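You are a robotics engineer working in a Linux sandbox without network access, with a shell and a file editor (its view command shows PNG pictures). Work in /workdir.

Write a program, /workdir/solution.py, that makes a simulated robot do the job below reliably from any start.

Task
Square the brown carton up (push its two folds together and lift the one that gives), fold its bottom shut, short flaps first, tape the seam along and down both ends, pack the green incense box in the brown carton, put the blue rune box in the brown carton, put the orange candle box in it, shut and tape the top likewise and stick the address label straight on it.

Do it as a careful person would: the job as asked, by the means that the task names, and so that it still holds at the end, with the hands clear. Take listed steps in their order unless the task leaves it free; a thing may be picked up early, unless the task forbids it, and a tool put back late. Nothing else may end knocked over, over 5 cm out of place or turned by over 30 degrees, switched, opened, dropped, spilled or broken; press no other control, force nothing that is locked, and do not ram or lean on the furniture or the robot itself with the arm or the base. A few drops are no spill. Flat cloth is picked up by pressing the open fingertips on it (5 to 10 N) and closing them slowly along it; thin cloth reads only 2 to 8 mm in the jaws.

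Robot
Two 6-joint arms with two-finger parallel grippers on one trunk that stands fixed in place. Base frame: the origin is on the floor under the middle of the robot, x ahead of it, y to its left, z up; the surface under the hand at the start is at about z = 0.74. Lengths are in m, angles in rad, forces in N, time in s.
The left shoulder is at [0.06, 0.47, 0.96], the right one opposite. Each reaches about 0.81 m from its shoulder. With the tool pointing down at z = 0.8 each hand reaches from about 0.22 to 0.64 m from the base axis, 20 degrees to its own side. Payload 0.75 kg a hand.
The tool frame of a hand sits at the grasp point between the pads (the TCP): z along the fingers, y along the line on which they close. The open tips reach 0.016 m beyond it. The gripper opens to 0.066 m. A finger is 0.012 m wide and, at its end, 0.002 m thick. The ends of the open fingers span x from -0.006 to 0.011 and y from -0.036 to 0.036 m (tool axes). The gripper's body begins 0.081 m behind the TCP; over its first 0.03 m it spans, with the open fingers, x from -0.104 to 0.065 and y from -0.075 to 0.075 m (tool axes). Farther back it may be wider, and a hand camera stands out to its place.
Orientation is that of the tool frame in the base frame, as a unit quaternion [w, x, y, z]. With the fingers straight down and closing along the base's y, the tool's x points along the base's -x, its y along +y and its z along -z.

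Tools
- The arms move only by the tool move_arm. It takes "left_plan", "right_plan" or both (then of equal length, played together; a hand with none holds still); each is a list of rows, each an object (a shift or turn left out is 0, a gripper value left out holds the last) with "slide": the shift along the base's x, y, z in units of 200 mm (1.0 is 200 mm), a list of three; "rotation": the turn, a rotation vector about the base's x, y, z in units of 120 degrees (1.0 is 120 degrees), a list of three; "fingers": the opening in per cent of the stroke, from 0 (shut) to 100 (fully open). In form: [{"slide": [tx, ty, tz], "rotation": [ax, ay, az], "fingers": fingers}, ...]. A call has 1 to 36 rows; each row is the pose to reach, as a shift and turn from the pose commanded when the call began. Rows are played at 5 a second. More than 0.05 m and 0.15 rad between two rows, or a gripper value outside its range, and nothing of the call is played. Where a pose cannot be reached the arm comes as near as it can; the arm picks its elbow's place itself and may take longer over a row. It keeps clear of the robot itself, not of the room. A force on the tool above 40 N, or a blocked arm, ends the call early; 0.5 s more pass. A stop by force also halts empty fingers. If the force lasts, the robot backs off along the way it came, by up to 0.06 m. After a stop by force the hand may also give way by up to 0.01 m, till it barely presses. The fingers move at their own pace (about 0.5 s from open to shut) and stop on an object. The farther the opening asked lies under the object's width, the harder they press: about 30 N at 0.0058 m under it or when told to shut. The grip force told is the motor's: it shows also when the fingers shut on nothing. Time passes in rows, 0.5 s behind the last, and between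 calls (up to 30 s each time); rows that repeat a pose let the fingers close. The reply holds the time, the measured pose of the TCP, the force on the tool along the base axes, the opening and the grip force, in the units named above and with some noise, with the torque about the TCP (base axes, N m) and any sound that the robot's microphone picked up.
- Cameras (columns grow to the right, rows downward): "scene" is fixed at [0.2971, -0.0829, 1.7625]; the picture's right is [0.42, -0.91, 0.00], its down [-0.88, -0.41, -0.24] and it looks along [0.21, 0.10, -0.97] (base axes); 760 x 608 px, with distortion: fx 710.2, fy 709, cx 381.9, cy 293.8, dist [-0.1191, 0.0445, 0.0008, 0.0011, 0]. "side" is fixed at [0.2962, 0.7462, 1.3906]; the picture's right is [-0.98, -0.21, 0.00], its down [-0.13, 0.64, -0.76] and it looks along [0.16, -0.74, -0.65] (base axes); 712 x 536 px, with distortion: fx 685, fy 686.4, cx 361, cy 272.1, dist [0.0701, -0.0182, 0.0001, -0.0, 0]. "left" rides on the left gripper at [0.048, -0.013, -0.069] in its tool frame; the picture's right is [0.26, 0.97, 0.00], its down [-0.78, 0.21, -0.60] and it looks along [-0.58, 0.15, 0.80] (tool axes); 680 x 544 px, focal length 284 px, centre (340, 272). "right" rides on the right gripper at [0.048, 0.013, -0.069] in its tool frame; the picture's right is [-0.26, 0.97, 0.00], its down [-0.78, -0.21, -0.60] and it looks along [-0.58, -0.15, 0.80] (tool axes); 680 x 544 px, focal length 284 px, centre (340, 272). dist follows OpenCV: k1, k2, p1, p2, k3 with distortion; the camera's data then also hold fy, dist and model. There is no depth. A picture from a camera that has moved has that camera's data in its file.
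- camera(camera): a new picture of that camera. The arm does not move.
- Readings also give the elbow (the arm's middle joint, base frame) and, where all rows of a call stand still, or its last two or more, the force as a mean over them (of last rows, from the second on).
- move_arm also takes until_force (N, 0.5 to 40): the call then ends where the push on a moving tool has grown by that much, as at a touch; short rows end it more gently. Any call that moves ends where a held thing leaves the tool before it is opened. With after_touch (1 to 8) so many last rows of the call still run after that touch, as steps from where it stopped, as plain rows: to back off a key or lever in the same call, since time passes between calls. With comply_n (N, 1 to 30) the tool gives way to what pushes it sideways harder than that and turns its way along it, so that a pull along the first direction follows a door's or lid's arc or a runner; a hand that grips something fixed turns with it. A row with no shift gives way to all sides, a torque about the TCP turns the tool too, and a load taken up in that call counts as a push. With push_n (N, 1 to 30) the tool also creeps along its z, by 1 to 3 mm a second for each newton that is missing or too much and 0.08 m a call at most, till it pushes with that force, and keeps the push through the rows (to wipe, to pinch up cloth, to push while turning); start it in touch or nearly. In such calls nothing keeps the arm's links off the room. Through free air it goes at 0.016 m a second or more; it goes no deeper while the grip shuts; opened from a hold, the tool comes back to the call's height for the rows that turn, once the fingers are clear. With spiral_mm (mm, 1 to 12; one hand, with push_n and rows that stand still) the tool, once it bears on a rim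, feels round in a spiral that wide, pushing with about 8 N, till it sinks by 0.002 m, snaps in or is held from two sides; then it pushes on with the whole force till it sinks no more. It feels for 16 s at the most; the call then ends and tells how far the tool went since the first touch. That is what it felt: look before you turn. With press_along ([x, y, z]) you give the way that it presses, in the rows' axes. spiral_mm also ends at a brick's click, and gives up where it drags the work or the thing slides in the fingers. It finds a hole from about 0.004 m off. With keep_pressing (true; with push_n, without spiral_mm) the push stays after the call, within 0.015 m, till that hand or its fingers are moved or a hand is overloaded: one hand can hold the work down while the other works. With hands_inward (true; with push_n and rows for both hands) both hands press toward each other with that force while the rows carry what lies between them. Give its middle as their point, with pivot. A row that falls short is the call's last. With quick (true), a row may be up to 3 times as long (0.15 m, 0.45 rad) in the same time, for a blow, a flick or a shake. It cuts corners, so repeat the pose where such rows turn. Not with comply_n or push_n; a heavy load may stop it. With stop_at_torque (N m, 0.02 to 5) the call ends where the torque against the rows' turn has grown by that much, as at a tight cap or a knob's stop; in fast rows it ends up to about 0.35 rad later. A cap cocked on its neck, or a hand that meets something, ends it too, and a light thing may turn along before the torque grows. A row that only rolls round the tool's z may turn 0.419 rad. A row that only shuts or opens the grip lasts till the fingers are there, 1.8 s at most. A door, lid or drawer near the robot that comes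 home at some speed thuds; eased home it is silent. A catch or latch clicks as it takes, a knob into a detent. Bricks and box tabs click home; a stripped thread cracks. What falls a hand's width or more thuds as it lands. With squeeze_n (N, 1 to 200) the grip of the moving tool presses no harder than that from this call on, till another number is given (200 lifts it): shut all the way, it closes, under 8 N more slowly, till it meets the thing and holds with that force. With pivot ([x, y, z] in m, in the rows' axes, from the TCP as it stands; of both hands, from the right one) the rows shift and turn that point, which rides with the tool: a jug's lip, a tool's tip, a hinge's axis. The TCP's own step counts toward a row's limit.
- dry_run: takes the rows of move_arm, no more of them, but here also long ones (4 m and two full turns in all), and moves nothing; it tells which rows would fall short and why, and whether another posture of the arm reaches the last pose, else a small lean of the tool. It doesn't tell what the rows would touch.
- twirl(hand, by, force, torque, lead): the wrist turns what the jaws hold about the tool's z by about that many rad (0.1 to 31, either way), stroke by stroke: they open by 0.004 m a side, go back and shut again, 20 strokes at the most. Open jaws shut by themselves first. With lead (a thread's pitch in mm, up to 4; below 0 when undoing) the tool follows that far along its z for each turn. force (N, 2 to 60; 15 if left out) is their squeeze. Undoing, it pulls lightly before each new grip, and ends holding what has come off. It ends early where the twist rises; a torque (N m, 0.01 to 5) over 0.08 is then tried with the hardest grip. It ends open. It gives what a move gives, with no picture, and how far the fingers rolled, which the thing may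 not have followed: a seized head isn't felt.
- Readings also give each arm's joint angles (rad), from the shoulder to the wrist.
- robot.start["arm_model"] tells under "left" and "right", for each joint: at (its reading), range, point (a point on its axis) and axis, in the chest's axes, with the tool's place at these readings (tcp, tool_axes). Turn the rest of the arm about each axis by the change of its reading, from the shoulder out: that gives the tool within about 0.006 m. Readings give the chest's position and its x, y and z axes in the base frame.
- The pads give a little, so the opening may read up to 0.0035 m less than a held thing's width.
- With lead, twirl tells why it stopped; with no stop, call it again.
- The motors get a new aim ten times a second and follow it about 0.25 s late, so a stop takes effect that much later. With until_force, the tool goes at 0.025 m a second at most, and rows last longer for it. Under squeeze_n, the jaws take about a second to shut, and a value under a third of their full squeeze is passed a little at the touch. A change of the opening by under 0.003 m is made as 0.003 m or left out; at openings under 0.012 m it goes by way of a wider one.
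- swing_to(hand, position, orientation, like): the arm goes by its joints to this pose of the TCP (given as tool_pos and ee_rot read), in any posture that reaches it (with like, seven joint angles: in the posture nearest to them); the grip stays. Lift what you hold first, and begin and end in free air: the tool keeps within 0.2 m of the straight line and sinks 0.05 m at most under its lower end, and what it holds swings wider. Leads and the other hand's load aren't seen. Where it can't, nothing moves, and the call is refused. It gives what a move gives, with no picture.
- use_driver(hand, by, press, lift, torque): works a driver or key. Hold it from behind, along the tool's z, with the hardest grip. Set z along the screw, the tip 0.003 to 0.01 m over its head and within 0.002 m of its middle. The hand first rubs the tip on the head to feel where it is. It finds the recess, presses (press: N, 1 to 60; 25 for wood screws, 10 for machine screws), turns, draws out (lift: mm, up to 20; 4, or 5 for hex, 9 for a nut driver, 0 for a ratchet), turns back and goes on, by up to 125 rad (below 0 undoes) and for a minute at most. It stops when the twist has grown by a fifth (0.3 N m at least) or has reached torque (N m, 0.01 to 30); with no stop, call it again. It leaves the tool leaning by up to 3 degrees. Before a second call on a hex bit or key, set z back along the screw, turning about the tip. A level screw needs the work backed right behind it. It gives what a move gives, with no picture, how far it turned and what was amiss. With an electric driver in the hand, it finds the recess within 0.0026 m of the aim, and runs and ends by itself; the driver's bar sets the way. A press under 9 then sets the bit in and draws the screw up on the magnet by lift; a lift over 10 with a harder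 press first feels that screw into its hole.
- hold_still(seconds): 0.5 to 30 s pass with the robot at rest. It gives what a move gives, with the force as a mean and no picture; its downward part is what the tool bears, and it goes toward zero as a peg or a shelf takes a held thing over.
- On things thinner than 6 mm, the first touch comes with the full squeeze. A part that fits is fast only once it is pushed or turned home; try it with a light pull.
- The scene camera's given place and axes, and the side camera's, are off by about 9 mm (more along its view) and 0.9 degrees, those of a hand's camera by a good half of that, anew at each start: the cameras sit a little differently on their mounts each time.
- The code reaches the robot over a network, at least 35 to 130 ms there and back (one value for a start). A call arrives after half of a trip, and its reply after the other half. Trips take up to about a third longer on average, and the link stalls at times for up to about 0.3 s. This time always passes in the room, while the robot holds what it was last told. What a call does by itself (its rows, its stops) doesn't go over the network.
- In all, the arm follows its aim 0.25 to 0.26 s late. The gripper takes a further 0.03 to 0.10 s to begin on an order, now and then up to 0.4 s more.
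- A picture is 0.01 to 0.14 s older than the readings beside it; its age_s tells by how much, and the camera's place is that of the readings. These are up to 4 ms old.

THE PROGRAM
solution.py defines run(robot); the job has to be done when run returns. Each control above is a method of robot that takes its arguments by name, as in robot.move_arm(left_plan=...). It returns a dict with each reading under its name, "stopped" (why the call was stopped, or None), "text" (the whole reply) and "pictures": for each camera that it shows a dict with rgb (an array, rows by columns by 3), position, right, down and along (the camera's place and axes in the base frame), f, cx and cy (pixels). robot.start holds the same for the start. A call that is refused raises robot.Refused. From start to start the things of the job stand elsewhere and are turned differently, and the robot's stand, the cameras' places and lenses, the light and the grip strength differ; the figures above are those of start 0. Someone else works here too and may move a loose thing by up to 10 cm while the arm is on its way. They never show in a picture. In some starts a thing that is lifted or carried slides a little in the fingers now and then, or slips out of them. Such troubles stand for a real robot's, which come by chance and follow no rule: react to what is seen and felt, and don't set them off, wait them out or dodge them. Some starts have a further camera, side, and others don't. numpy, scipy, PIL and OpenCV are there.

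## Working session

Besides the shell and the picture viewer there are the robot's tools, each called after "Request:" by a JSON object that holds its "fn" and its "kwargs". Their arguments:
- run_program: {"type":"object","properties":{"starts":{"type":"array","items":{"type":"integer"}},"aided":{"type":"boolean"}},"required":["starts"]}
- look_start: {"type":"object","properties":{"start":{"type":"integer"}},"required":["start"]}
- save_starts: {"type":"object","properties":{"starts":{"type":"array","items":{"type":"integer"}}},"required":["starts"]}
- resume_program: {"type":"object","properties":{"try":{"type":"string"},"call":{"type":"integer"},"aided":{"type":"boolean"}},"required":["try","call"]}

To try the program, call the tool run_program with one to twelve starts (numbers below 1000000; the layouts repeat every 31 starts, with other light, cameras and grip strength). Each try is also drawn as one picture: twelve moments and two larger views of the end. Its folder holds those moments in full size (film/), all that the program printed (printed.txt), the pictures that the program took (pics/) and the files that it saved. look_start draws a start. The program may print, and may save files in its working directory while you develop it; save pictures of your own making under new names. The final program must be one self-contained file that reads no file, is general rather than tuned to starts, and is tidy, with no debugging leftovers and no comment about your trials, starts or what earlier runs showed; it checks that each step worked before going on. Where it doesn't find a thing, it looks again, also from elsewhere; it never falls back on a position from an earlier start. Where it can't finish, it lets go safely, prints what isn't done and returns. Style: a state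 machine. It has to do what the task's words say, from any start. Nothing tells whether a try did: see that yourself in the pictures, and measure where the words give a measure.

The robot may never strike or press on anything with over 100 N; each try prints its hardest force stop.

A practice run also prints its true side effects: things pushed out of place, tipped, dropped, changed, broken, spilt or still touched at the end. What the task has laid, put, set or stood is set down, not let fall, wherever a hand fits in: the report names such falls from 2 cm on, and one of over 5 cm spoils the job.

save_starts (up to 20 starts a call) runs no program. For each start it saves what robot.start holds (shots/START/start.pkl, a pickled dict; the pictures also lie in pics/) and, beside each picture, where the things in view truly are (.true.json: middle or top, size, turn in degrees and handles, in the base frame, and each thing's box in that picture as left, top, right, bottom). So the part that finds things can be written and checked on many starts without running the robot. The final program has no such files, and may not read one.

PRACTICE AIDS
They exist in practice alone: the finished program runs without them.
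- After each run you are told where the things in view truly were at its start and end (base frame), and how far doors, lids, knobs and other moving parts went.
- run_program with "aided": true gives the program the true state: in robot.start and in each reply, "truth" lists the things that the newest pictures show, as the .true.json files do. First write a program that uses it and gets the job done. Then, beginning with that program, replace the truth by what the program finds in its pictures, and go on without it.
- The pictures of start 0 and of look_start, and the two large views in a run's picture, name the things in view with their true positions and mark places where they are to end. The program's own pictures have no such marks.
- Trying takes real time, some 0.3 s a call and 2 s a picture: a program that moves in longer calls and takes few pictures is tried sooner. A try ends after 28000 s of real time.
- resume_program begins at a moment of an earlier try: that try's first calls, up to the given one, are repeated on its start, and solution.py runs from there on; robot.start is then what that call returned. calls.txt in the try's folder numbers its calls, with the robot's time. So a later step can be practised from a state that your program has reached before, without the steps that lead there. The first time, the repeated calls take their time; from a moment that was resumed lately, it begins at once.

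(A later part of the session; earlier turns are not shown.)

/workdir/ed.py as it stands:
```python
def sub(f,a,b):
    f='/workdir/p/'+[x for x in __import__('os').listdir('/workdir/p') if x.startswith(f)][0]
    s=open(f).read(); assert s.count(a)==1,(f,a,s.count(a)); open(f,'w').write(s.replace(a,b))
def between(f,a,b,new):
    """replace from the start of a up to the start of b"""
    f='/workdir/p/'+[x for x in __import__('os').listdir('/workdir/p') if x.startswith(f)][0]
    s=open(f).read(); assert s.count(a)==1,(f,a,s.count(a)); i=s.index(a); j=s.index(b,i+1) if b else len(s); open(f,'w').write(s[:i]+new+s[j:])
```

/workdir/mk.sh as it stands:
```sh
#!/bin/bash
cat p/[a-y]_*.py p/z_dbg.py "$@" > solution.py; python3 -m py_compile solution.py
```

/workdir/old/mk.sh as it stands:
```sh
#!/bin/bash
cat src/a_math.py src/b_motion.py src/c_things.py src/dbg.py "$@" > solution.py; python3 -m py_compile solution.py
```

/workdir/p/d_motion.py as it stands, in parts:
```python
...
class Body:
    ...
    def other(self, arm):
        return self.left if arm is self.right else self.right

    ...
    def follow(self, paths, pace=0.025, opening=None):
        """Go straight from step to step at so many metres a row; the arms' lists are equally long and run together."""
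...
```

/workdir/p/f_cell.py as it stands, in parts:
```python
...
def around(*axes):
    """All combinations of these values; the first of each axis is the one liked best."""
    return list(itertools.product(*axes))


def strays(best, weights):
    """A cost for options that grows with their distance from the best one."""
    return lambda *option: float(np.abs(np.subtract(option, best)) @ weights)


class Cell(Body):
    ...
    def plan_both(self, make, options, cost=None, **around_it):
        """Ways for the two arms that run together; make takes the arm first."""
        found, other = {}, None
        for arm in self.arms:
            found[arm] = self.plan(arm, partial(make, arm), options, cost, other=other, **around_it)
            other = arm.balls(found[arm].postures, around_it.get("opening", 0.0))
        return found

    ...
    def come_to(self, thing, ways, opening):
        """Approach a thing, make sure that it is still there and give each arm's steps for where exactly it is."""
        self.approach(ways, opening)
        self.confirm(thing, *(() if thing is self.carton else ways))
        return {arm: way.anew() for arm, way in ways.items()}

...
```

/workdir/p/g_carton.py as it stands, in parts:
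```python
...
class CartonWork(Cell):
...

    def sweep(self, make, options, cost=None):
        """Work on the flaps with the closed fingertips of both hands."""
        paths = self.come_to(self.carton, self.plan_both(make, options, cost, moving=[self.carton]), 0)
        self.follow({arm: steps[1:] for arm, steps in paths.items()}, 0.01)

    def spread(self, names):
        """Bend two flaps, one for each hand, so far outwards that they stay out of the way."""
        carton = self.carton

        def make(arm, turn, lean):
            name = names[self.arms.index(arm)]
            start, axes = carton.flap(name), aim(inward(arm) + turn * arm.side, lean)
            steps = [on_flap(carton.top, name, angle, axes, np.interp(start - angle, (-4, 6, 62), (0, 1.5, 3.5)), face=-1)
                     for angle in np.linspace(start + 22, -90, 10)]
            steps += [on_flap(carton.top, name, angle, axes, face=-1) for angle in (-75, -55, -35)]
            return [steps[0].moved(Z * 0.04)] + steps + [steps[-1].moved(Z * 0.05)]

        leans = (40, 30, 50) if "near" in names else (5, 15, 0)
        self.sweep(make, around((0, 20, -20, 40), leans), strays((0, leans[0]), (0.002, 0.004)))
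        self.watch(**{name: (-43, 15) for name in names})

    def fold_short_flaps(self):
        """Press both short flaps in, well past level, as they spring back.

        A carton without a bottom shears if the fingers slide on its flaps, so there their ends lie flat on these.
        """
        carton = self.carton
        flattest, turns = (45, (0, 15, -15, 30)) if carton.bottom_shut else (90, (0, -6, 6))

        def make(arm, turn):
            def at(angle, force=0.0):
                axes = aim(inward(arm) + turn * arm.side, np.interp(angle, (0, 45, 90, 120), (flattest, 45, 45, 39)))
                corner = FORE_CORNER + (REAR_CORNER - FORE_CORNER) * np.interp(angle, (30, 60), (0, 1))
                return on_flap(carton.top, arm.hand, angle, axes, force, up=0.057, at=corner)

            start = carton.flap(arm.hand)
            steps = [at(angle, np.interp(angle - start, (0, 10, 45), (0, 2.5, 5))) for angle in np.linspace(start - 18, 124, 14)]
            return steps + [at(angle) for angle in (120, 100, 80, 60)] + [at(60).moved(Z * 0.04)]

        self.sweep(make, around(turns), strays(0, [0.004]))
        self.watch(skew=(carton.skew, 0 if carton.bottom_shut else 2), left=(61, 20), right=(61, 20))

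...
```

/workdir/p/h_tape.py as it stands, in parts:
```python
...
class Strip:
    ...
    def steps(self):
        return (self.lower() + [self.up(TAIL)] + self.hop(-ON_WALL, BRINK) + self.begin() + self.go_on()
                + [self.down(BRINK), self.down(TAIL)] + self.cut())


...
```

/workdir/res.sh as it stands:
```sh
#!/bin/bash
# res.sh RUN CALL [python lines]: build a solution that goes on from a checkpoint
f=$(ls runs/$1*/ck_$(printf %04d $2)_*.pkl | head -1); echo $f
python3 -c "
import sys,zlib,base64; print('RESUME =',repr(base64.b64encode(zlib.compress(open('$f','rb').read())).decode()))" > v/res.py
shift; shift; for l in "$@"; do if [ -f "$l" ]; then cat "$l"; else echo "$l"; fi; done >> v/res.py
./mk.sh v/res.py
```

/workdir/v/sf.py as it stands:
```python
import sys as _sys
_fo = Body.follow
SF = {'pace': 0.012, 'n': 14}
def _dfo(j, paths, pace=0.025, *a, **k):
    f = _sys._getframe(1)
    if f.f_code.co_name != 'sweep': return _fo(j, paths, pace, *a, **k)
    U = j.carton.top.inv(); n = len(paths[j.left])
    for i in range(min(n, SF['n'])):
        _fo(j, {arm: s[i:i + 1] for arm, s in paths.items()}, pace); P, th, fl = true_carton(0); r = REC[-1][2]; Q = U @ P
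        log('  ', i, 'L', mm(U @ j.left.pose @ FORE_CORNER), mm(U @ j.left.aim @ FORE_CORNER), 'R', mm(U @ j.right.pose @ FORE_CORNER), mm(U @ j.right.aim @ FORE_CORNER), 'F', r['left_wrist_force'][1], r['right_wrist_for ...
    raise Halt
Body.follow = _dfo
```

Request:
{"fn": "resume_program", "kwargs": {"try": "096_start148", "call": 143, "aided": true}}

```text
start 148: the program ran to its end; ended at 290 s after 22 calls; force stops 0; side effects: order carton back is still touched; order carton is still touched; picture: runs/097_start148/film.png
truly, at the start (base frame, m): green incense box middle [0.584, 0.325, 0.762], turned 87.0 degrees; brown carton inside top [0.37, 0.049, 0.818], turned -80.0 degrees; blue rune box middle [0.45, -0.325, 0.765], turned -97.0 degrees; orange candle box middle [0.551, -0.314, 0.774], turned -86.0 degrees; address label middle [0.45, 0.34, 0.824], turned 84.0 degrees; brown carton left bottom flap middle [0.325, 0.076, 0.748], turned to 0.0 degrees (shut 90.0, open 0.0); brown carton left wall middle [0.408, 0.091, 0.748], turned to 2.0 degrees (shut 90.0, open 0.0); brown carton front bottom flap middle [0.327, 0.041, 0.742], turned to 0.0 degrees (shut 90.0, open 0.0); brown carton back bottom flap middle [0.353, -0.107, 0.751], turned to 0.0 degrees (shut 90.0, open 0.0); brown carton back wall middle [0.441, -0.091, 0.751], turned to 178.0 degrees (shut 90.0, open 0.0); brown carton left top flap middle [0.492, 0.106, 0.748], turned to 0.0 degrees (shut 90.0, open 0.0); label feeder middle [0.424, 0.343, 0.786], turned 84.0 degrees; brown carton front top flap middle [0.502, 0.072, 0.742], turned to 0.0 degrees (shut 90.0, open 0.0); brown carton back top flap middle [0.528, -0.075, 0.751], turned to 0.0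 degrees (shut 90.0, open 0.0); order board middle [0.485, 0.336, 0.744], turned 84.0 degrees
truly, at the end (base frame, m): brown carton middle [0.354, 0.03, 0.868], turned -50.0 degrees; green incense box middle [0.584, 0.325, 0.762], turned 87.0 degrees; brown carton inside top [0.413, 0.08, 0.911], turned -50.0 degrees; blue rune box middle [0.45, -0.325, 0.765], turned -97.0 degrees; orange candle box middle [0.551, -0.314, 0.774], turned -86.0 degrees; address label middle [0.45, 0.34, 0.824], turned 84.0 degrees; brown carton left bottom flap middle [0.355, 0.088, 0.952], turned to 1.0 degrees (shut 90.0, open 0.0); brown carton front bottom flap middle [0.355, 0.03, 0.956], turned to -0.9 degrees (shut 90.0, open 0.0); brown carton right wall middle [0.495, -0.085, 0.867], turned to 26.7 degrees (shut 90.0, open 0.0); brown carton back wall middle [0.495, -0.027, 0.866], turned to 153.3 degrees (shut 90.0, open 0.0); brown carton left wall middle [0.354, 0.087, 0.867], turned to 26.7 degrees (shut 90.0, open 0.0); brown carton right bottom flap middle [0.496, -0.083, 0.952], turned to 1.9 degrees (shut 90.0, open 0.0); brown carton back bottom flap middle [0.496, -0.026, 0.955], turned to -1.1 degrees (shut 90.0, open 0.0); brown carton right top flap middle [0.493, -0.085, 0.782], turned to -0.0 degrees (shut 90.0, open 0.0); brown carton back top flap middle [0.494, -0.028, 0.778], turned to -0.4 degrees (shut 90.0, open 0.0); brown carton left top flap middle [0.353, 0.086, 0.782], turned to 0.0 degrees (shut 90.0, open 0.0)
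truly, parts that move: brown carton left bottom flap turns from 90 (shut) to 0 (open) degrees: 0 at the start, -20.8 to 14.5 on the way, 1 at the end; brown carton left wall turns from 90 (shut) to 0 (open) degrees: 2 at the start, 2 to 109.6 on the way, 26.7 at the end; brown carton front bottom flap turns from 90 (shut) to 0 (open) degrees: 0 at the start, -5.1 to 1.4 on the way, -0.9 at the end; brown carton back bottom flap turns from 90 (shut) to 0 (open) degrees: 0 at the start, -4.2 to 0 on the way, -1.1 at the end; brown carton back wall turns from 90 (shut) to 0 (open) degrees: 178 at the start, 70.4 to 178 on the way, 153.3 at the end; brown carton left top flap turns from 90 (shut) to 0 (open) degrees: 0 at the start, 0 to 0 on the way, 0 at the end; brown carton front top flap turns from 90 (shut) to 0 (open) degrees: 0 at the start, -2.6 to 0.2 on the way, -2.6 at the end; brown carton back top flap turns from 90 (shut) to 0 (open) degrees: 0 at the start, -1.2 to 0.2 on the way, -0.4 at the end
```

```bash
cd /workdir && cat runs/097*/log.txt
```

```text
   0 L (129,-1,51) (129,-0,51) R (-127,2,50) (-129,-0,51) F 2.0 -0.8 c (0,6,-50) 0 sk87 -9 -10 1 0
   1 L (119,-1,52) (118,0,53) R (-117,1,55) (-118,0,53) F 4.2 -4.9 c (1,6,-49) 0 sk84 -4 -4 1 0
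   2 L (107,-1,50) (106,0,53) R (-105,0,53) (-106,0,53) F 3.9 -3.3 c (2,5,-49) -0 sk82 7 9 1 0
   3 L (97,-3,50) (95,0,51) R (-92,3,53) (-95,-0,51) F 3.4 -2.8 c (1,-8,-50) 6 sk74 14 16 -2 -2
   4 L (81,5,44) (84,0,47) R (-77,7,49) (-84,-0,47) F 1.6 -1.5 c (7,-25,-50) 30 sk46 4 3 -1 -1
   5 L (68,4,40) (71,0,44) R (-65,6,45) (-71,0,44) F 7.2 -6.5 c (18,-17,-51) 39 sk37 4 3 -1 -1
   6 L (57,2,37) (60,-0,39) R (-57,2,39) (-59,0,39) F 8.2 -7.0 c (25,-20,-50) 41 sk32 3 3 -1 -1
   7 L (51,1,32) (52,-0,31) R (-53,-2,32) (-52,-0,30) F 8.3 -7.0 c (27,-26,-50) 41 sk28 4 4 -2 -2
   8 L (48,-0,23) (48,-0,20) R (-50,-4,21) (-48,0,20) F 3.2 -1.9 c (28,-30,-51) 41 sk25 5 5 -4 -3
   9 L (48,0,12) (46,-0,8) R (-50,-5,15) (-46,-0,8) F 4.6 -2.7 c (28,-32,-51) 41 sk24 6 6 -5 -4
   10 L (47,-3,10) (46,-0,-4) R (-50,-9,5) (-46,-0,-4) F 11.4 -6.7 c (30,-36,-51) 41 sk23 7 4 -5 -4
   11 L (48,-6,2) (49,0,-15) R (-51,-9,0) (-49,-0,-15) F 6.6 -4.1 c (29,-38,-51) 40 sk22 1 2 -1 -1
   12 L (51,-9,2) (54,-0,-26) R (-61,-2,-32) (-54,0,-26) F 4.1 -0.2 c (20,-33,-50) 40 sk28 1 2 -1 -1
   13 L (50,-9,2) (52,-0,-22) R (-54,1,-26) (-52,0,-22) F 9.1 -2.8 c (23,-34,-51) 40 sk27 1 2 -1 -1
calls 165 cpu 1
```

```bash
cd /workdir && cat > e1.py <<'EOF'
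from ed import *
between('g','    def sweep(self, make, options, cost=None):','    def spread(self, names):','''    def sweep(self, make, options, cost, opening=0.0):
        """Work on the flaps with the fingertips of both hands."""
        ways = self.plan_both(make, options, cost, moving=[self.carton], opening=opening)
        self.follow({arm: steps[1:] for arm, steps in self.come_to(self.carton, ways, opening).items()}, 0.01)

''')
sub('g','''        A carton without a bottom shears if the fingers slide on its flaps, so there their ends lie flat on these.
''','''        A carton without a bottom shears at a touch, so there the fingers push squarely, and apart from each other.
''')
sub('g','''        flattest, turns = (45, (0, 15, -15, 30)) if carton.bottom_shut else (90, (0, -6, 6))
''','''        flattest, turns, opening = (45, (0, 15, -15, 30), 0) if carton.bottom_shut else (90, (0, -4, 4), 0.045)
''')
sub('g','''        self.sweep(make, around(turns), strays(0, [0.004]))
''','''        self.sweep(make, around(turns), strays(0, [0.004 + opening / 2]), opening)
''')
EOF
python3 e1.py; ./res.sh 096_start148 143 v/sf.py
```

```text
runs/096_start148/ck_0143_SHORT_FLAPS.pkl
```

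Request:
{"fn": "resume_program", "kwargs": {"try": "096_start148", "call": 143, "aided": true}}

```text
start 148: the program ran to its end; ended at 290 s after 22 calls; force stops 0; side effects: order carton left bottom is still touched; order carton right bottom is still touched; order carton back bottom is still touched; order carton front bottom is still touched; picture: runs/098_start148/film.png
truly, at the start (base frame, m): green incense box middle [0.584, 0.325, 0.762], turned 87.0 degrees; brown carton inside top [0.37, 0.049, 0.818], turned -80.0 degrees; blue rune box middle [0.45, -0.325, 0.765], turned -97.0 degrees; orange candle box middle [0.551, -0.314, 0.774], turned -86.0 degrees; address label middle [0.45, 0.34, 0.824], turned 84.0 degrees; brown carton left bottom flap middle [0.325, 0.076, 0.748], turned to 0.0 degrees (shut 90.0, open 0.0); brown carton left wall middle [0.408, 0.091, 0.748], turned to 2.0 degrees (shut 90.0, open 0.0); brown carton front bottom flap middle [0.327, 0.041, 0.742], turned to 0.0 degrees (shut 90.0, open 0.0); brown carton back bottom flap middle [0.353, -0.107, 0.751], turned to 0.0 degrees (shut 90.0, open 0.0); brown carton back wall middle [0.441, -0.091, 0.751], turned to 178.0 degrees (shut 90.0, open 0.0); brown carton left top flap middle [0.492, 0.106, 0.748], turned to 0.0 degrees (shut 90.0, open 0.0); label feeder middle [0.424, 0.343, 0.786], turned 84.0 degrees; brown carton front top flap middle [0.502, 0.072, 0.742], turned to 0.0 degrees (shut 90.0, open 0.0); brown carton back top flap middle [0.528, -0.075, 0.751], turned to 0.0 degrees (shut 90.0, open 0.0); order board middle [0.485, 0.336, 0.744], turned 84.0 degrees
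truly, at the end (base frame, m): brown carton middle [0.345, 0.01, 0.866], turned -90.0 degrees; green incense box middle [0.584, 0.325, 0.762], turned 87.0 degrees; brown carton inside top [0.422, 0.01, 0.911], turned -90.0 degrees; blue rune box middle [0.45, -0.325, 0.765], turned -97.0 degrees; orange candle box middle [0.551, -0.314, 0.774], turned -86.0 degrees; address label middle [0.45, 0.34, 0.824], turned 84.0 degrees; brown carton left bottom flap middle [0.421, 0.087, 0.891], turned to 125.3 degrees (shut 90.0, open 0.0); brown carton right bottom flap middle [0.423, -0.067, 0.912], turned to 91.1 degrees (shut 90.0, open 0.0); brown carton left wall middle [0.423, 0.118, 0.866], turned to 87.4 degrees (shut 90.0, open 0.0); brown carton right wall middle [0.421, -0.105, 0.866], turned to 87.4 degrees (shut 90.0, open 0.0); brown carton back bottom flap middle [0.499, 0.003, 0.955], turned to -0.8 degrees (shut 90.0, open 0.0); brown carton front bottom flap middle [0.346, 0.01, 0.955], turned to 1.7 degrees (shut 90.0, open 0.0); brown carton back wall middle [0.499, 0.003, 0.866], turned to 92.6 degrees (shut 90.0, open 0.0); brown carton left top flap middle [0.423, 0.118, 0.782], turned to 0.0 degrees (shut 90.0, open 0.0); brown carton right top flap middle [0.421, -0.105, 0.781], turned to -0.0 degrees (shut 90.0, open 0.0); brown carton front top flap middle [0.344, 0.011, 0.778], turned to -1.8 degrees (shut 90.0, open 0.0)
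truly, parts that move: brown carton left bottom flap turns from 90 (shut) to 0 (open) degrees: 0 at the start, -8.9 to 129.8 on the way, 125.3 at the end; brown carton left wall turns from 90 (shut) to 0 (open) degrees: 2 at the start, 2 to 89.1 on the way, 87.4 at the end; brown carton front bottom flap turns from 90 (shut) to 0 (open) degrees: 0 at the start, 0 to 1.7 on the way, 1.7 at the end; brown carton back bottom flap turns from 90 (shut) to 0 (open) degrees: 0 at the start, -1.2 to 0 on the way, -0.8 at the end; brown carton back wall turns from 90 (shut) to 0 (open) degrees: 178 at the start, 90.9 to 178 on the way, 92.6 at the end; brown carton left top flap turns from 90 (shut) to 0 (open) degrees: 0 at the start, 0 to 0 on the way, 0 at the end; brown carton front top flap turns from 90 (shut) to 0 (open) degrees: 0 at the start, -1.8 to 0.1 on the way, -1.8 at the end; brown carton back top flap turns from 90 (shut) to 0 (open) degrees: 0 at the start, -0.1 to 2.5 on the way, 2.5 at the end
```

```bash
cd /workdir && cat runs/098*/log.txt; ./res.sh 096_start145 136 v/sf.py
```

```text
   0 L (132,-1,51) (129,0,51) R (-128,1,50) (-129,0,51) F 2.4 0.4 c (1,6,-50) 1 sk87 -9 -10 1 0
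   1 L (119,-0,52) (118,0,53) R (-117,1,56) (-118,0,53) F 4.5 -4.3 c (1,6,-49) 1 sk87 -4 -5 1 0
   2 L (108,0,50) (106,0,53) R (-105,1,53) (-106,-0,53) F 3.8 -4.0 c (2,6,-50) 1 sk89 7 8 1 0
   3 L (98,-1,52) (95,0,51) R (-94,0,53) (-95,0,51) F 5.2 -5.8 c (1,6,-50) 1 sk89 16 18 1 0
   4 L (86,-1,48) (84,-0,47) R (-83,0,49) (-84,0,47) F 5.2 -5.0 c (1,6,-50) 1 sk89 29 29 1 0
   5 L (75,-2,42) (71,0,44) R (-72,-1,44) (-71,0,44) F 9.4 -8.3 c (1,5,-50) 1 sk89 41 41 1 0
   6 L (67,-5,35) (60,-0,39) R (-63,-3,36) (-59,0,39) F 10.0 -10.4 c (0,2,-51) 1 sk89 53 53 1 0
   7 L (58,-6,28) (52,0,31) R (-56,-3,28) (-52,-0,30) F 9.6 -10.0 c (1,2,-50) 0 sk89 66 65 1 0
   8 L (53,-5,19) (48,0,20) R (-50,-1,19) (-48,0,20) F 1.7 -1.8 c (0,4,-51) 0 sk89 77 76 1 0
   9 L (52,-4,8) (46,0,8) R (-48,-1,8) (-46,0,8) F 1.0 -1.9 c (0,4,-51) 0 sk89 89 87 1 0
   10 L (52,-9,3) (46,0,-4) R (-47,-4,6) (-46,0,-4) F 7.7 -7.6 c (2,2,-51) 1 sk88 95 89 2 -1
   11 L (56,-10,-14) (49,0,-15) R (-48,-6,5) (-49,0,-15) F 6.7 -7.2 c (2,1,-51) 0 sk87 115 90 2 -1
   12 L (59,-4,-29) (54,0,-26) R (-49,-7,5) (-54,0,-26) F -2.0 -1.8 c (2,1,-51) 0 sk87 130 90 2 -1
   13 L (57,-5,-24) (52,0,-22) R (-50,-8,4) (-52,-0,-22) F 6.3 -10.1 c (2,-1,-51) 0 sk87 125 91 2 -1
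calls 165 cpu 1
runs/096_start145/ck_0136_SHORT_FLAPS.pkl
```

Request:
{"fn": "resume_program", "kwargs": {"try": "096_start145", "call": 136, "aided": true}}

```text
start 145: the program ran to its end; ended at 303 s after 22 calls; force stops 0; side effects: order carton left bottom is still touched; order carton right bottom is still touched; order carton back bottom is still touched; order carton front bottom is still touched; picture: runs/099_start145/film.png
truly, at the start (base frame, m): brown carton middle [0.459, -0.001, 0.742], turned -104.0 degrees; green incense box middle [0.598, 0.285, 0.762], turned 91.0 degrees; brown carton inside top [0.416, 0.009, 0.818], turned -104.0 degrees; blue rune box middle [0.38, -0.369, 0.765], turned -92.0 degrees; orange candle box middle [0.479, -0.35, 0.774], turned -81.0 degrees; address label middle [0.463, 0.29, 0.824], turned 88.0 degrees; brown carton back wall middle [0.423, -0.147, 0.751], turned to 178.0 degrees (shut 90.0, open 0.0); brown carton back bottom flap middle [0.337, -0.125, 0.751], turned to 0.0 degrees (shut 90.0, open 0.0); brown carton back top flap middle [0.509, -0.168, 0.751], turned to 0.0 degrees (shut 90.0, open 0.0); brown carton left bottom flap middle [0.385, 0.053, 0.748], turned to 0.0 degrees (shut 90.0, open 0.0); brown carton front bottom flap middle [0.373, 0.02, 0.742], turned to 0.0 degrees (shut 90.0, open 0.0); brown carton left wall middle [0.468, 0.033, 0.748], turned to 2.0 degrees (shut 90.0, open 0.0); label feeder middle [0.437, 0.291, 0.786], turned 88.0 degrees; brown carton front top flap middle [0.545, -0.023, 0.742], turned to 0.0 degrees (shut 90.0, open 0.0); brown carton left top flap middle [0.55, 0.012, 0.748], turned to 0.0 degrees (shut 90.0, open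 0.0); order board middle [0.498, 0.289, 0.744], turned 88.0 degrees
truly, at the end (base frame, m): brown carton middle [0.351, 0.002, 0.866], turned -87.0 degrees; green incense box middle [0.598, 0.285, 0.762], turned 91.0 degrees; brown carton inside top [0.428, 0.006, 0.911], turned -87.0 degrees; blue rune box middle [0.38, -0.369, 0.765], turned -92.0 degrees; orange candle box middle [0.479, -0.35, 0.774], turned -81.0 degrees; address label middle [0.463, 0.29, 0.824], turned 88.0 degrees; brown carton left bottom flap middle [0.423, 0.078, 0.905], turned to 102.8 degrees (shut 90.0, open 0.0); brown carton right bottom flap middle [0.434, -0.07, 0.913], turned to 90.5 degrees (shut 90.0, open 0.0); brown carton left wall middle [0.422, 0.115, 0.866], turned to 87.4 degrees (shut 90.0, open 0.0); brown carton right wall middle [0.434, -0.108, 0.866], turned to 87.4 degrees (shut 90.0, open 0.0); brown carton front bottom flap middle [0.35, 0.002, 0.955], turned to -1.7 degrees (shut 90.0, open 0.0); brown carton back bottom flap middle [0.506, 0.004, 0.955], turned to -2.1 degrees (shut 90.0, open 0.0); brown carton back wall middle [0.505, 0.004, 0.866], turned to 92.6 degrees (shut 90.0, open 0.0); brown carton left top flap middle [0.422, 0.115, 0.781], turned to 0.0 degrees (shut 90.0, open 0.0); brown carton right top flap middle [0.434, -0.108, 0.781], turned to -0.0 degrees (shut 90.0, open 0.0); brown carton back top flap middle [0.501, 0.004, 0.778], turned to 5.3 degrees (shut 90.0, open 0.0)
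truly, parts that move: brown carton back wall turns from 90 (shut) to 0 (open) degrees: 178 at the start, 69.9 to 178 on the way, 92.6 at the end; brown carton back bottom flap turns from 90 (shut) to 0 (open) degrees: 0 at the start, -2.6 to 0 on the way, -2.1 at the end; brown carton back top flap turns from 90 (shut) to 0 (open) degrees: 0 at the start, -0.2 to 5.5 on the way, 5.3 at the end; brown carton left bottom flap turns from 90 (shut) to 0 (open) degrees: 0 at the start, -20.6 to 102.8 on the way, 102.8 at the end; brown carton front bottom flap turns from 90 (shut) to 0 (open) degrees: 0 at the start, -1.9 to 1.2 on the way, -1.7 at the end; brown carton left wall turns from 90 (shut) to 0 (open) degrees: 2 at the start, 2 to 110.1 on the way, 87.4 at the end; brown carton front top flap turns from 90 (shut) to 0 (open) degrees: 0 at the start, 0 to 2 on the way, 0.8 at the end; brown carton left top flap turns from 90 (shut) to 0 (open) degrees: 0 at the start, 0 to 0 on the way, 0 at the end
```

```bash
cd /workdir && cat runs/099*/log.txt
```

```text
   0 L (129,0,52) (129,0,51) R (-126,-1,53) (-126,0,52) F 2.6 1.7 c (6,2,-50) 2 sk89 -8 -8 1 0
   1 L (118,-1,54) (117,0,53) R (-115,-1,55) (-115,-0,54) F 4.5 -5.8 c (6,1,-50) 2 sk88 -3 -2 1 0
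   2 L (107,0,54) (106,0,53) R (-105,-2,55) (-104,0,53) F 5.0 -3.3 c (4,1,-48) 3 sk88 8 9 1 0
   3 L (96,-0,55) (94,-0,51) R (-93,-2,55) (-93,0,50) F 4.9 -4.8 c (3,0,-50) 5 sk86 16 21 1 0
   4 L (84,-0,50) (84,-0,47) R (-82,-1,50) (-82,-0,47) F 5.4 -4.7 c (2,0,-50) 5 sk86 30 32 0 0
   5 L (71,-0,43) (71,0,44) R (-72,-2,42) (-69,0,43) F 9.1 -10.3 c (1,0,-50) 5 sk86 42 44 -1 -1
   6 L (65,-2,37) (59,0,39) R (-64,-4,37) (-58,0,38) F 12.7 -12.4 c (1,-2,-50) 5 sk86 52 54 -2 -2
   7 L (58,-5,30) (52,0,30) R (-55,-4,30) (-51,0,30) F 11.2 -10.4 c (1,-3,-51) 4 sk86 64 65 -2 -2
   8 L (53,-5,21) (48,0,20) R (-49,-3,21) (-47,0,19) F 4.8 -3.0 c (1,-2,-51) 4 sk87 76 75 -2 -2
   9 L (50,-4,8) (46,0,8) R (-47,-2,8) (-46,0,8) F 0.0 0.5 c (1,-2,-51) 4 sk87 91 88 -2 -2
   10 L (50,-10,6) (46,0,-4) R (-47,-6,6) (-46,0,-4) F 5.8 -8.7 c (1,-5,-51) 4 sk87 94 89 -2 -2
   11 L (53,-15,2) (49,0,-15) R (-47,-9,5) (-49,0,-15) F 5.8 -7.2 c (1,-8,-51) 4 sk87 99 90 -2 -3
   12 L (55,-16,-0) (54,0,-26) R (-48,-9,4) (-54,0,-26) F -2.5 2.1 c (1,-8,-51) 4 sk87 102 90 -2 -2
   13 L (56,-14,-1) (52,0,-22) R (-48,-9,4) (-52,0,-22) F 5.3 -7.2 c (1,-8,-51) 4 sk87 103 90 -2 -2
calls 158 cpu 1
```

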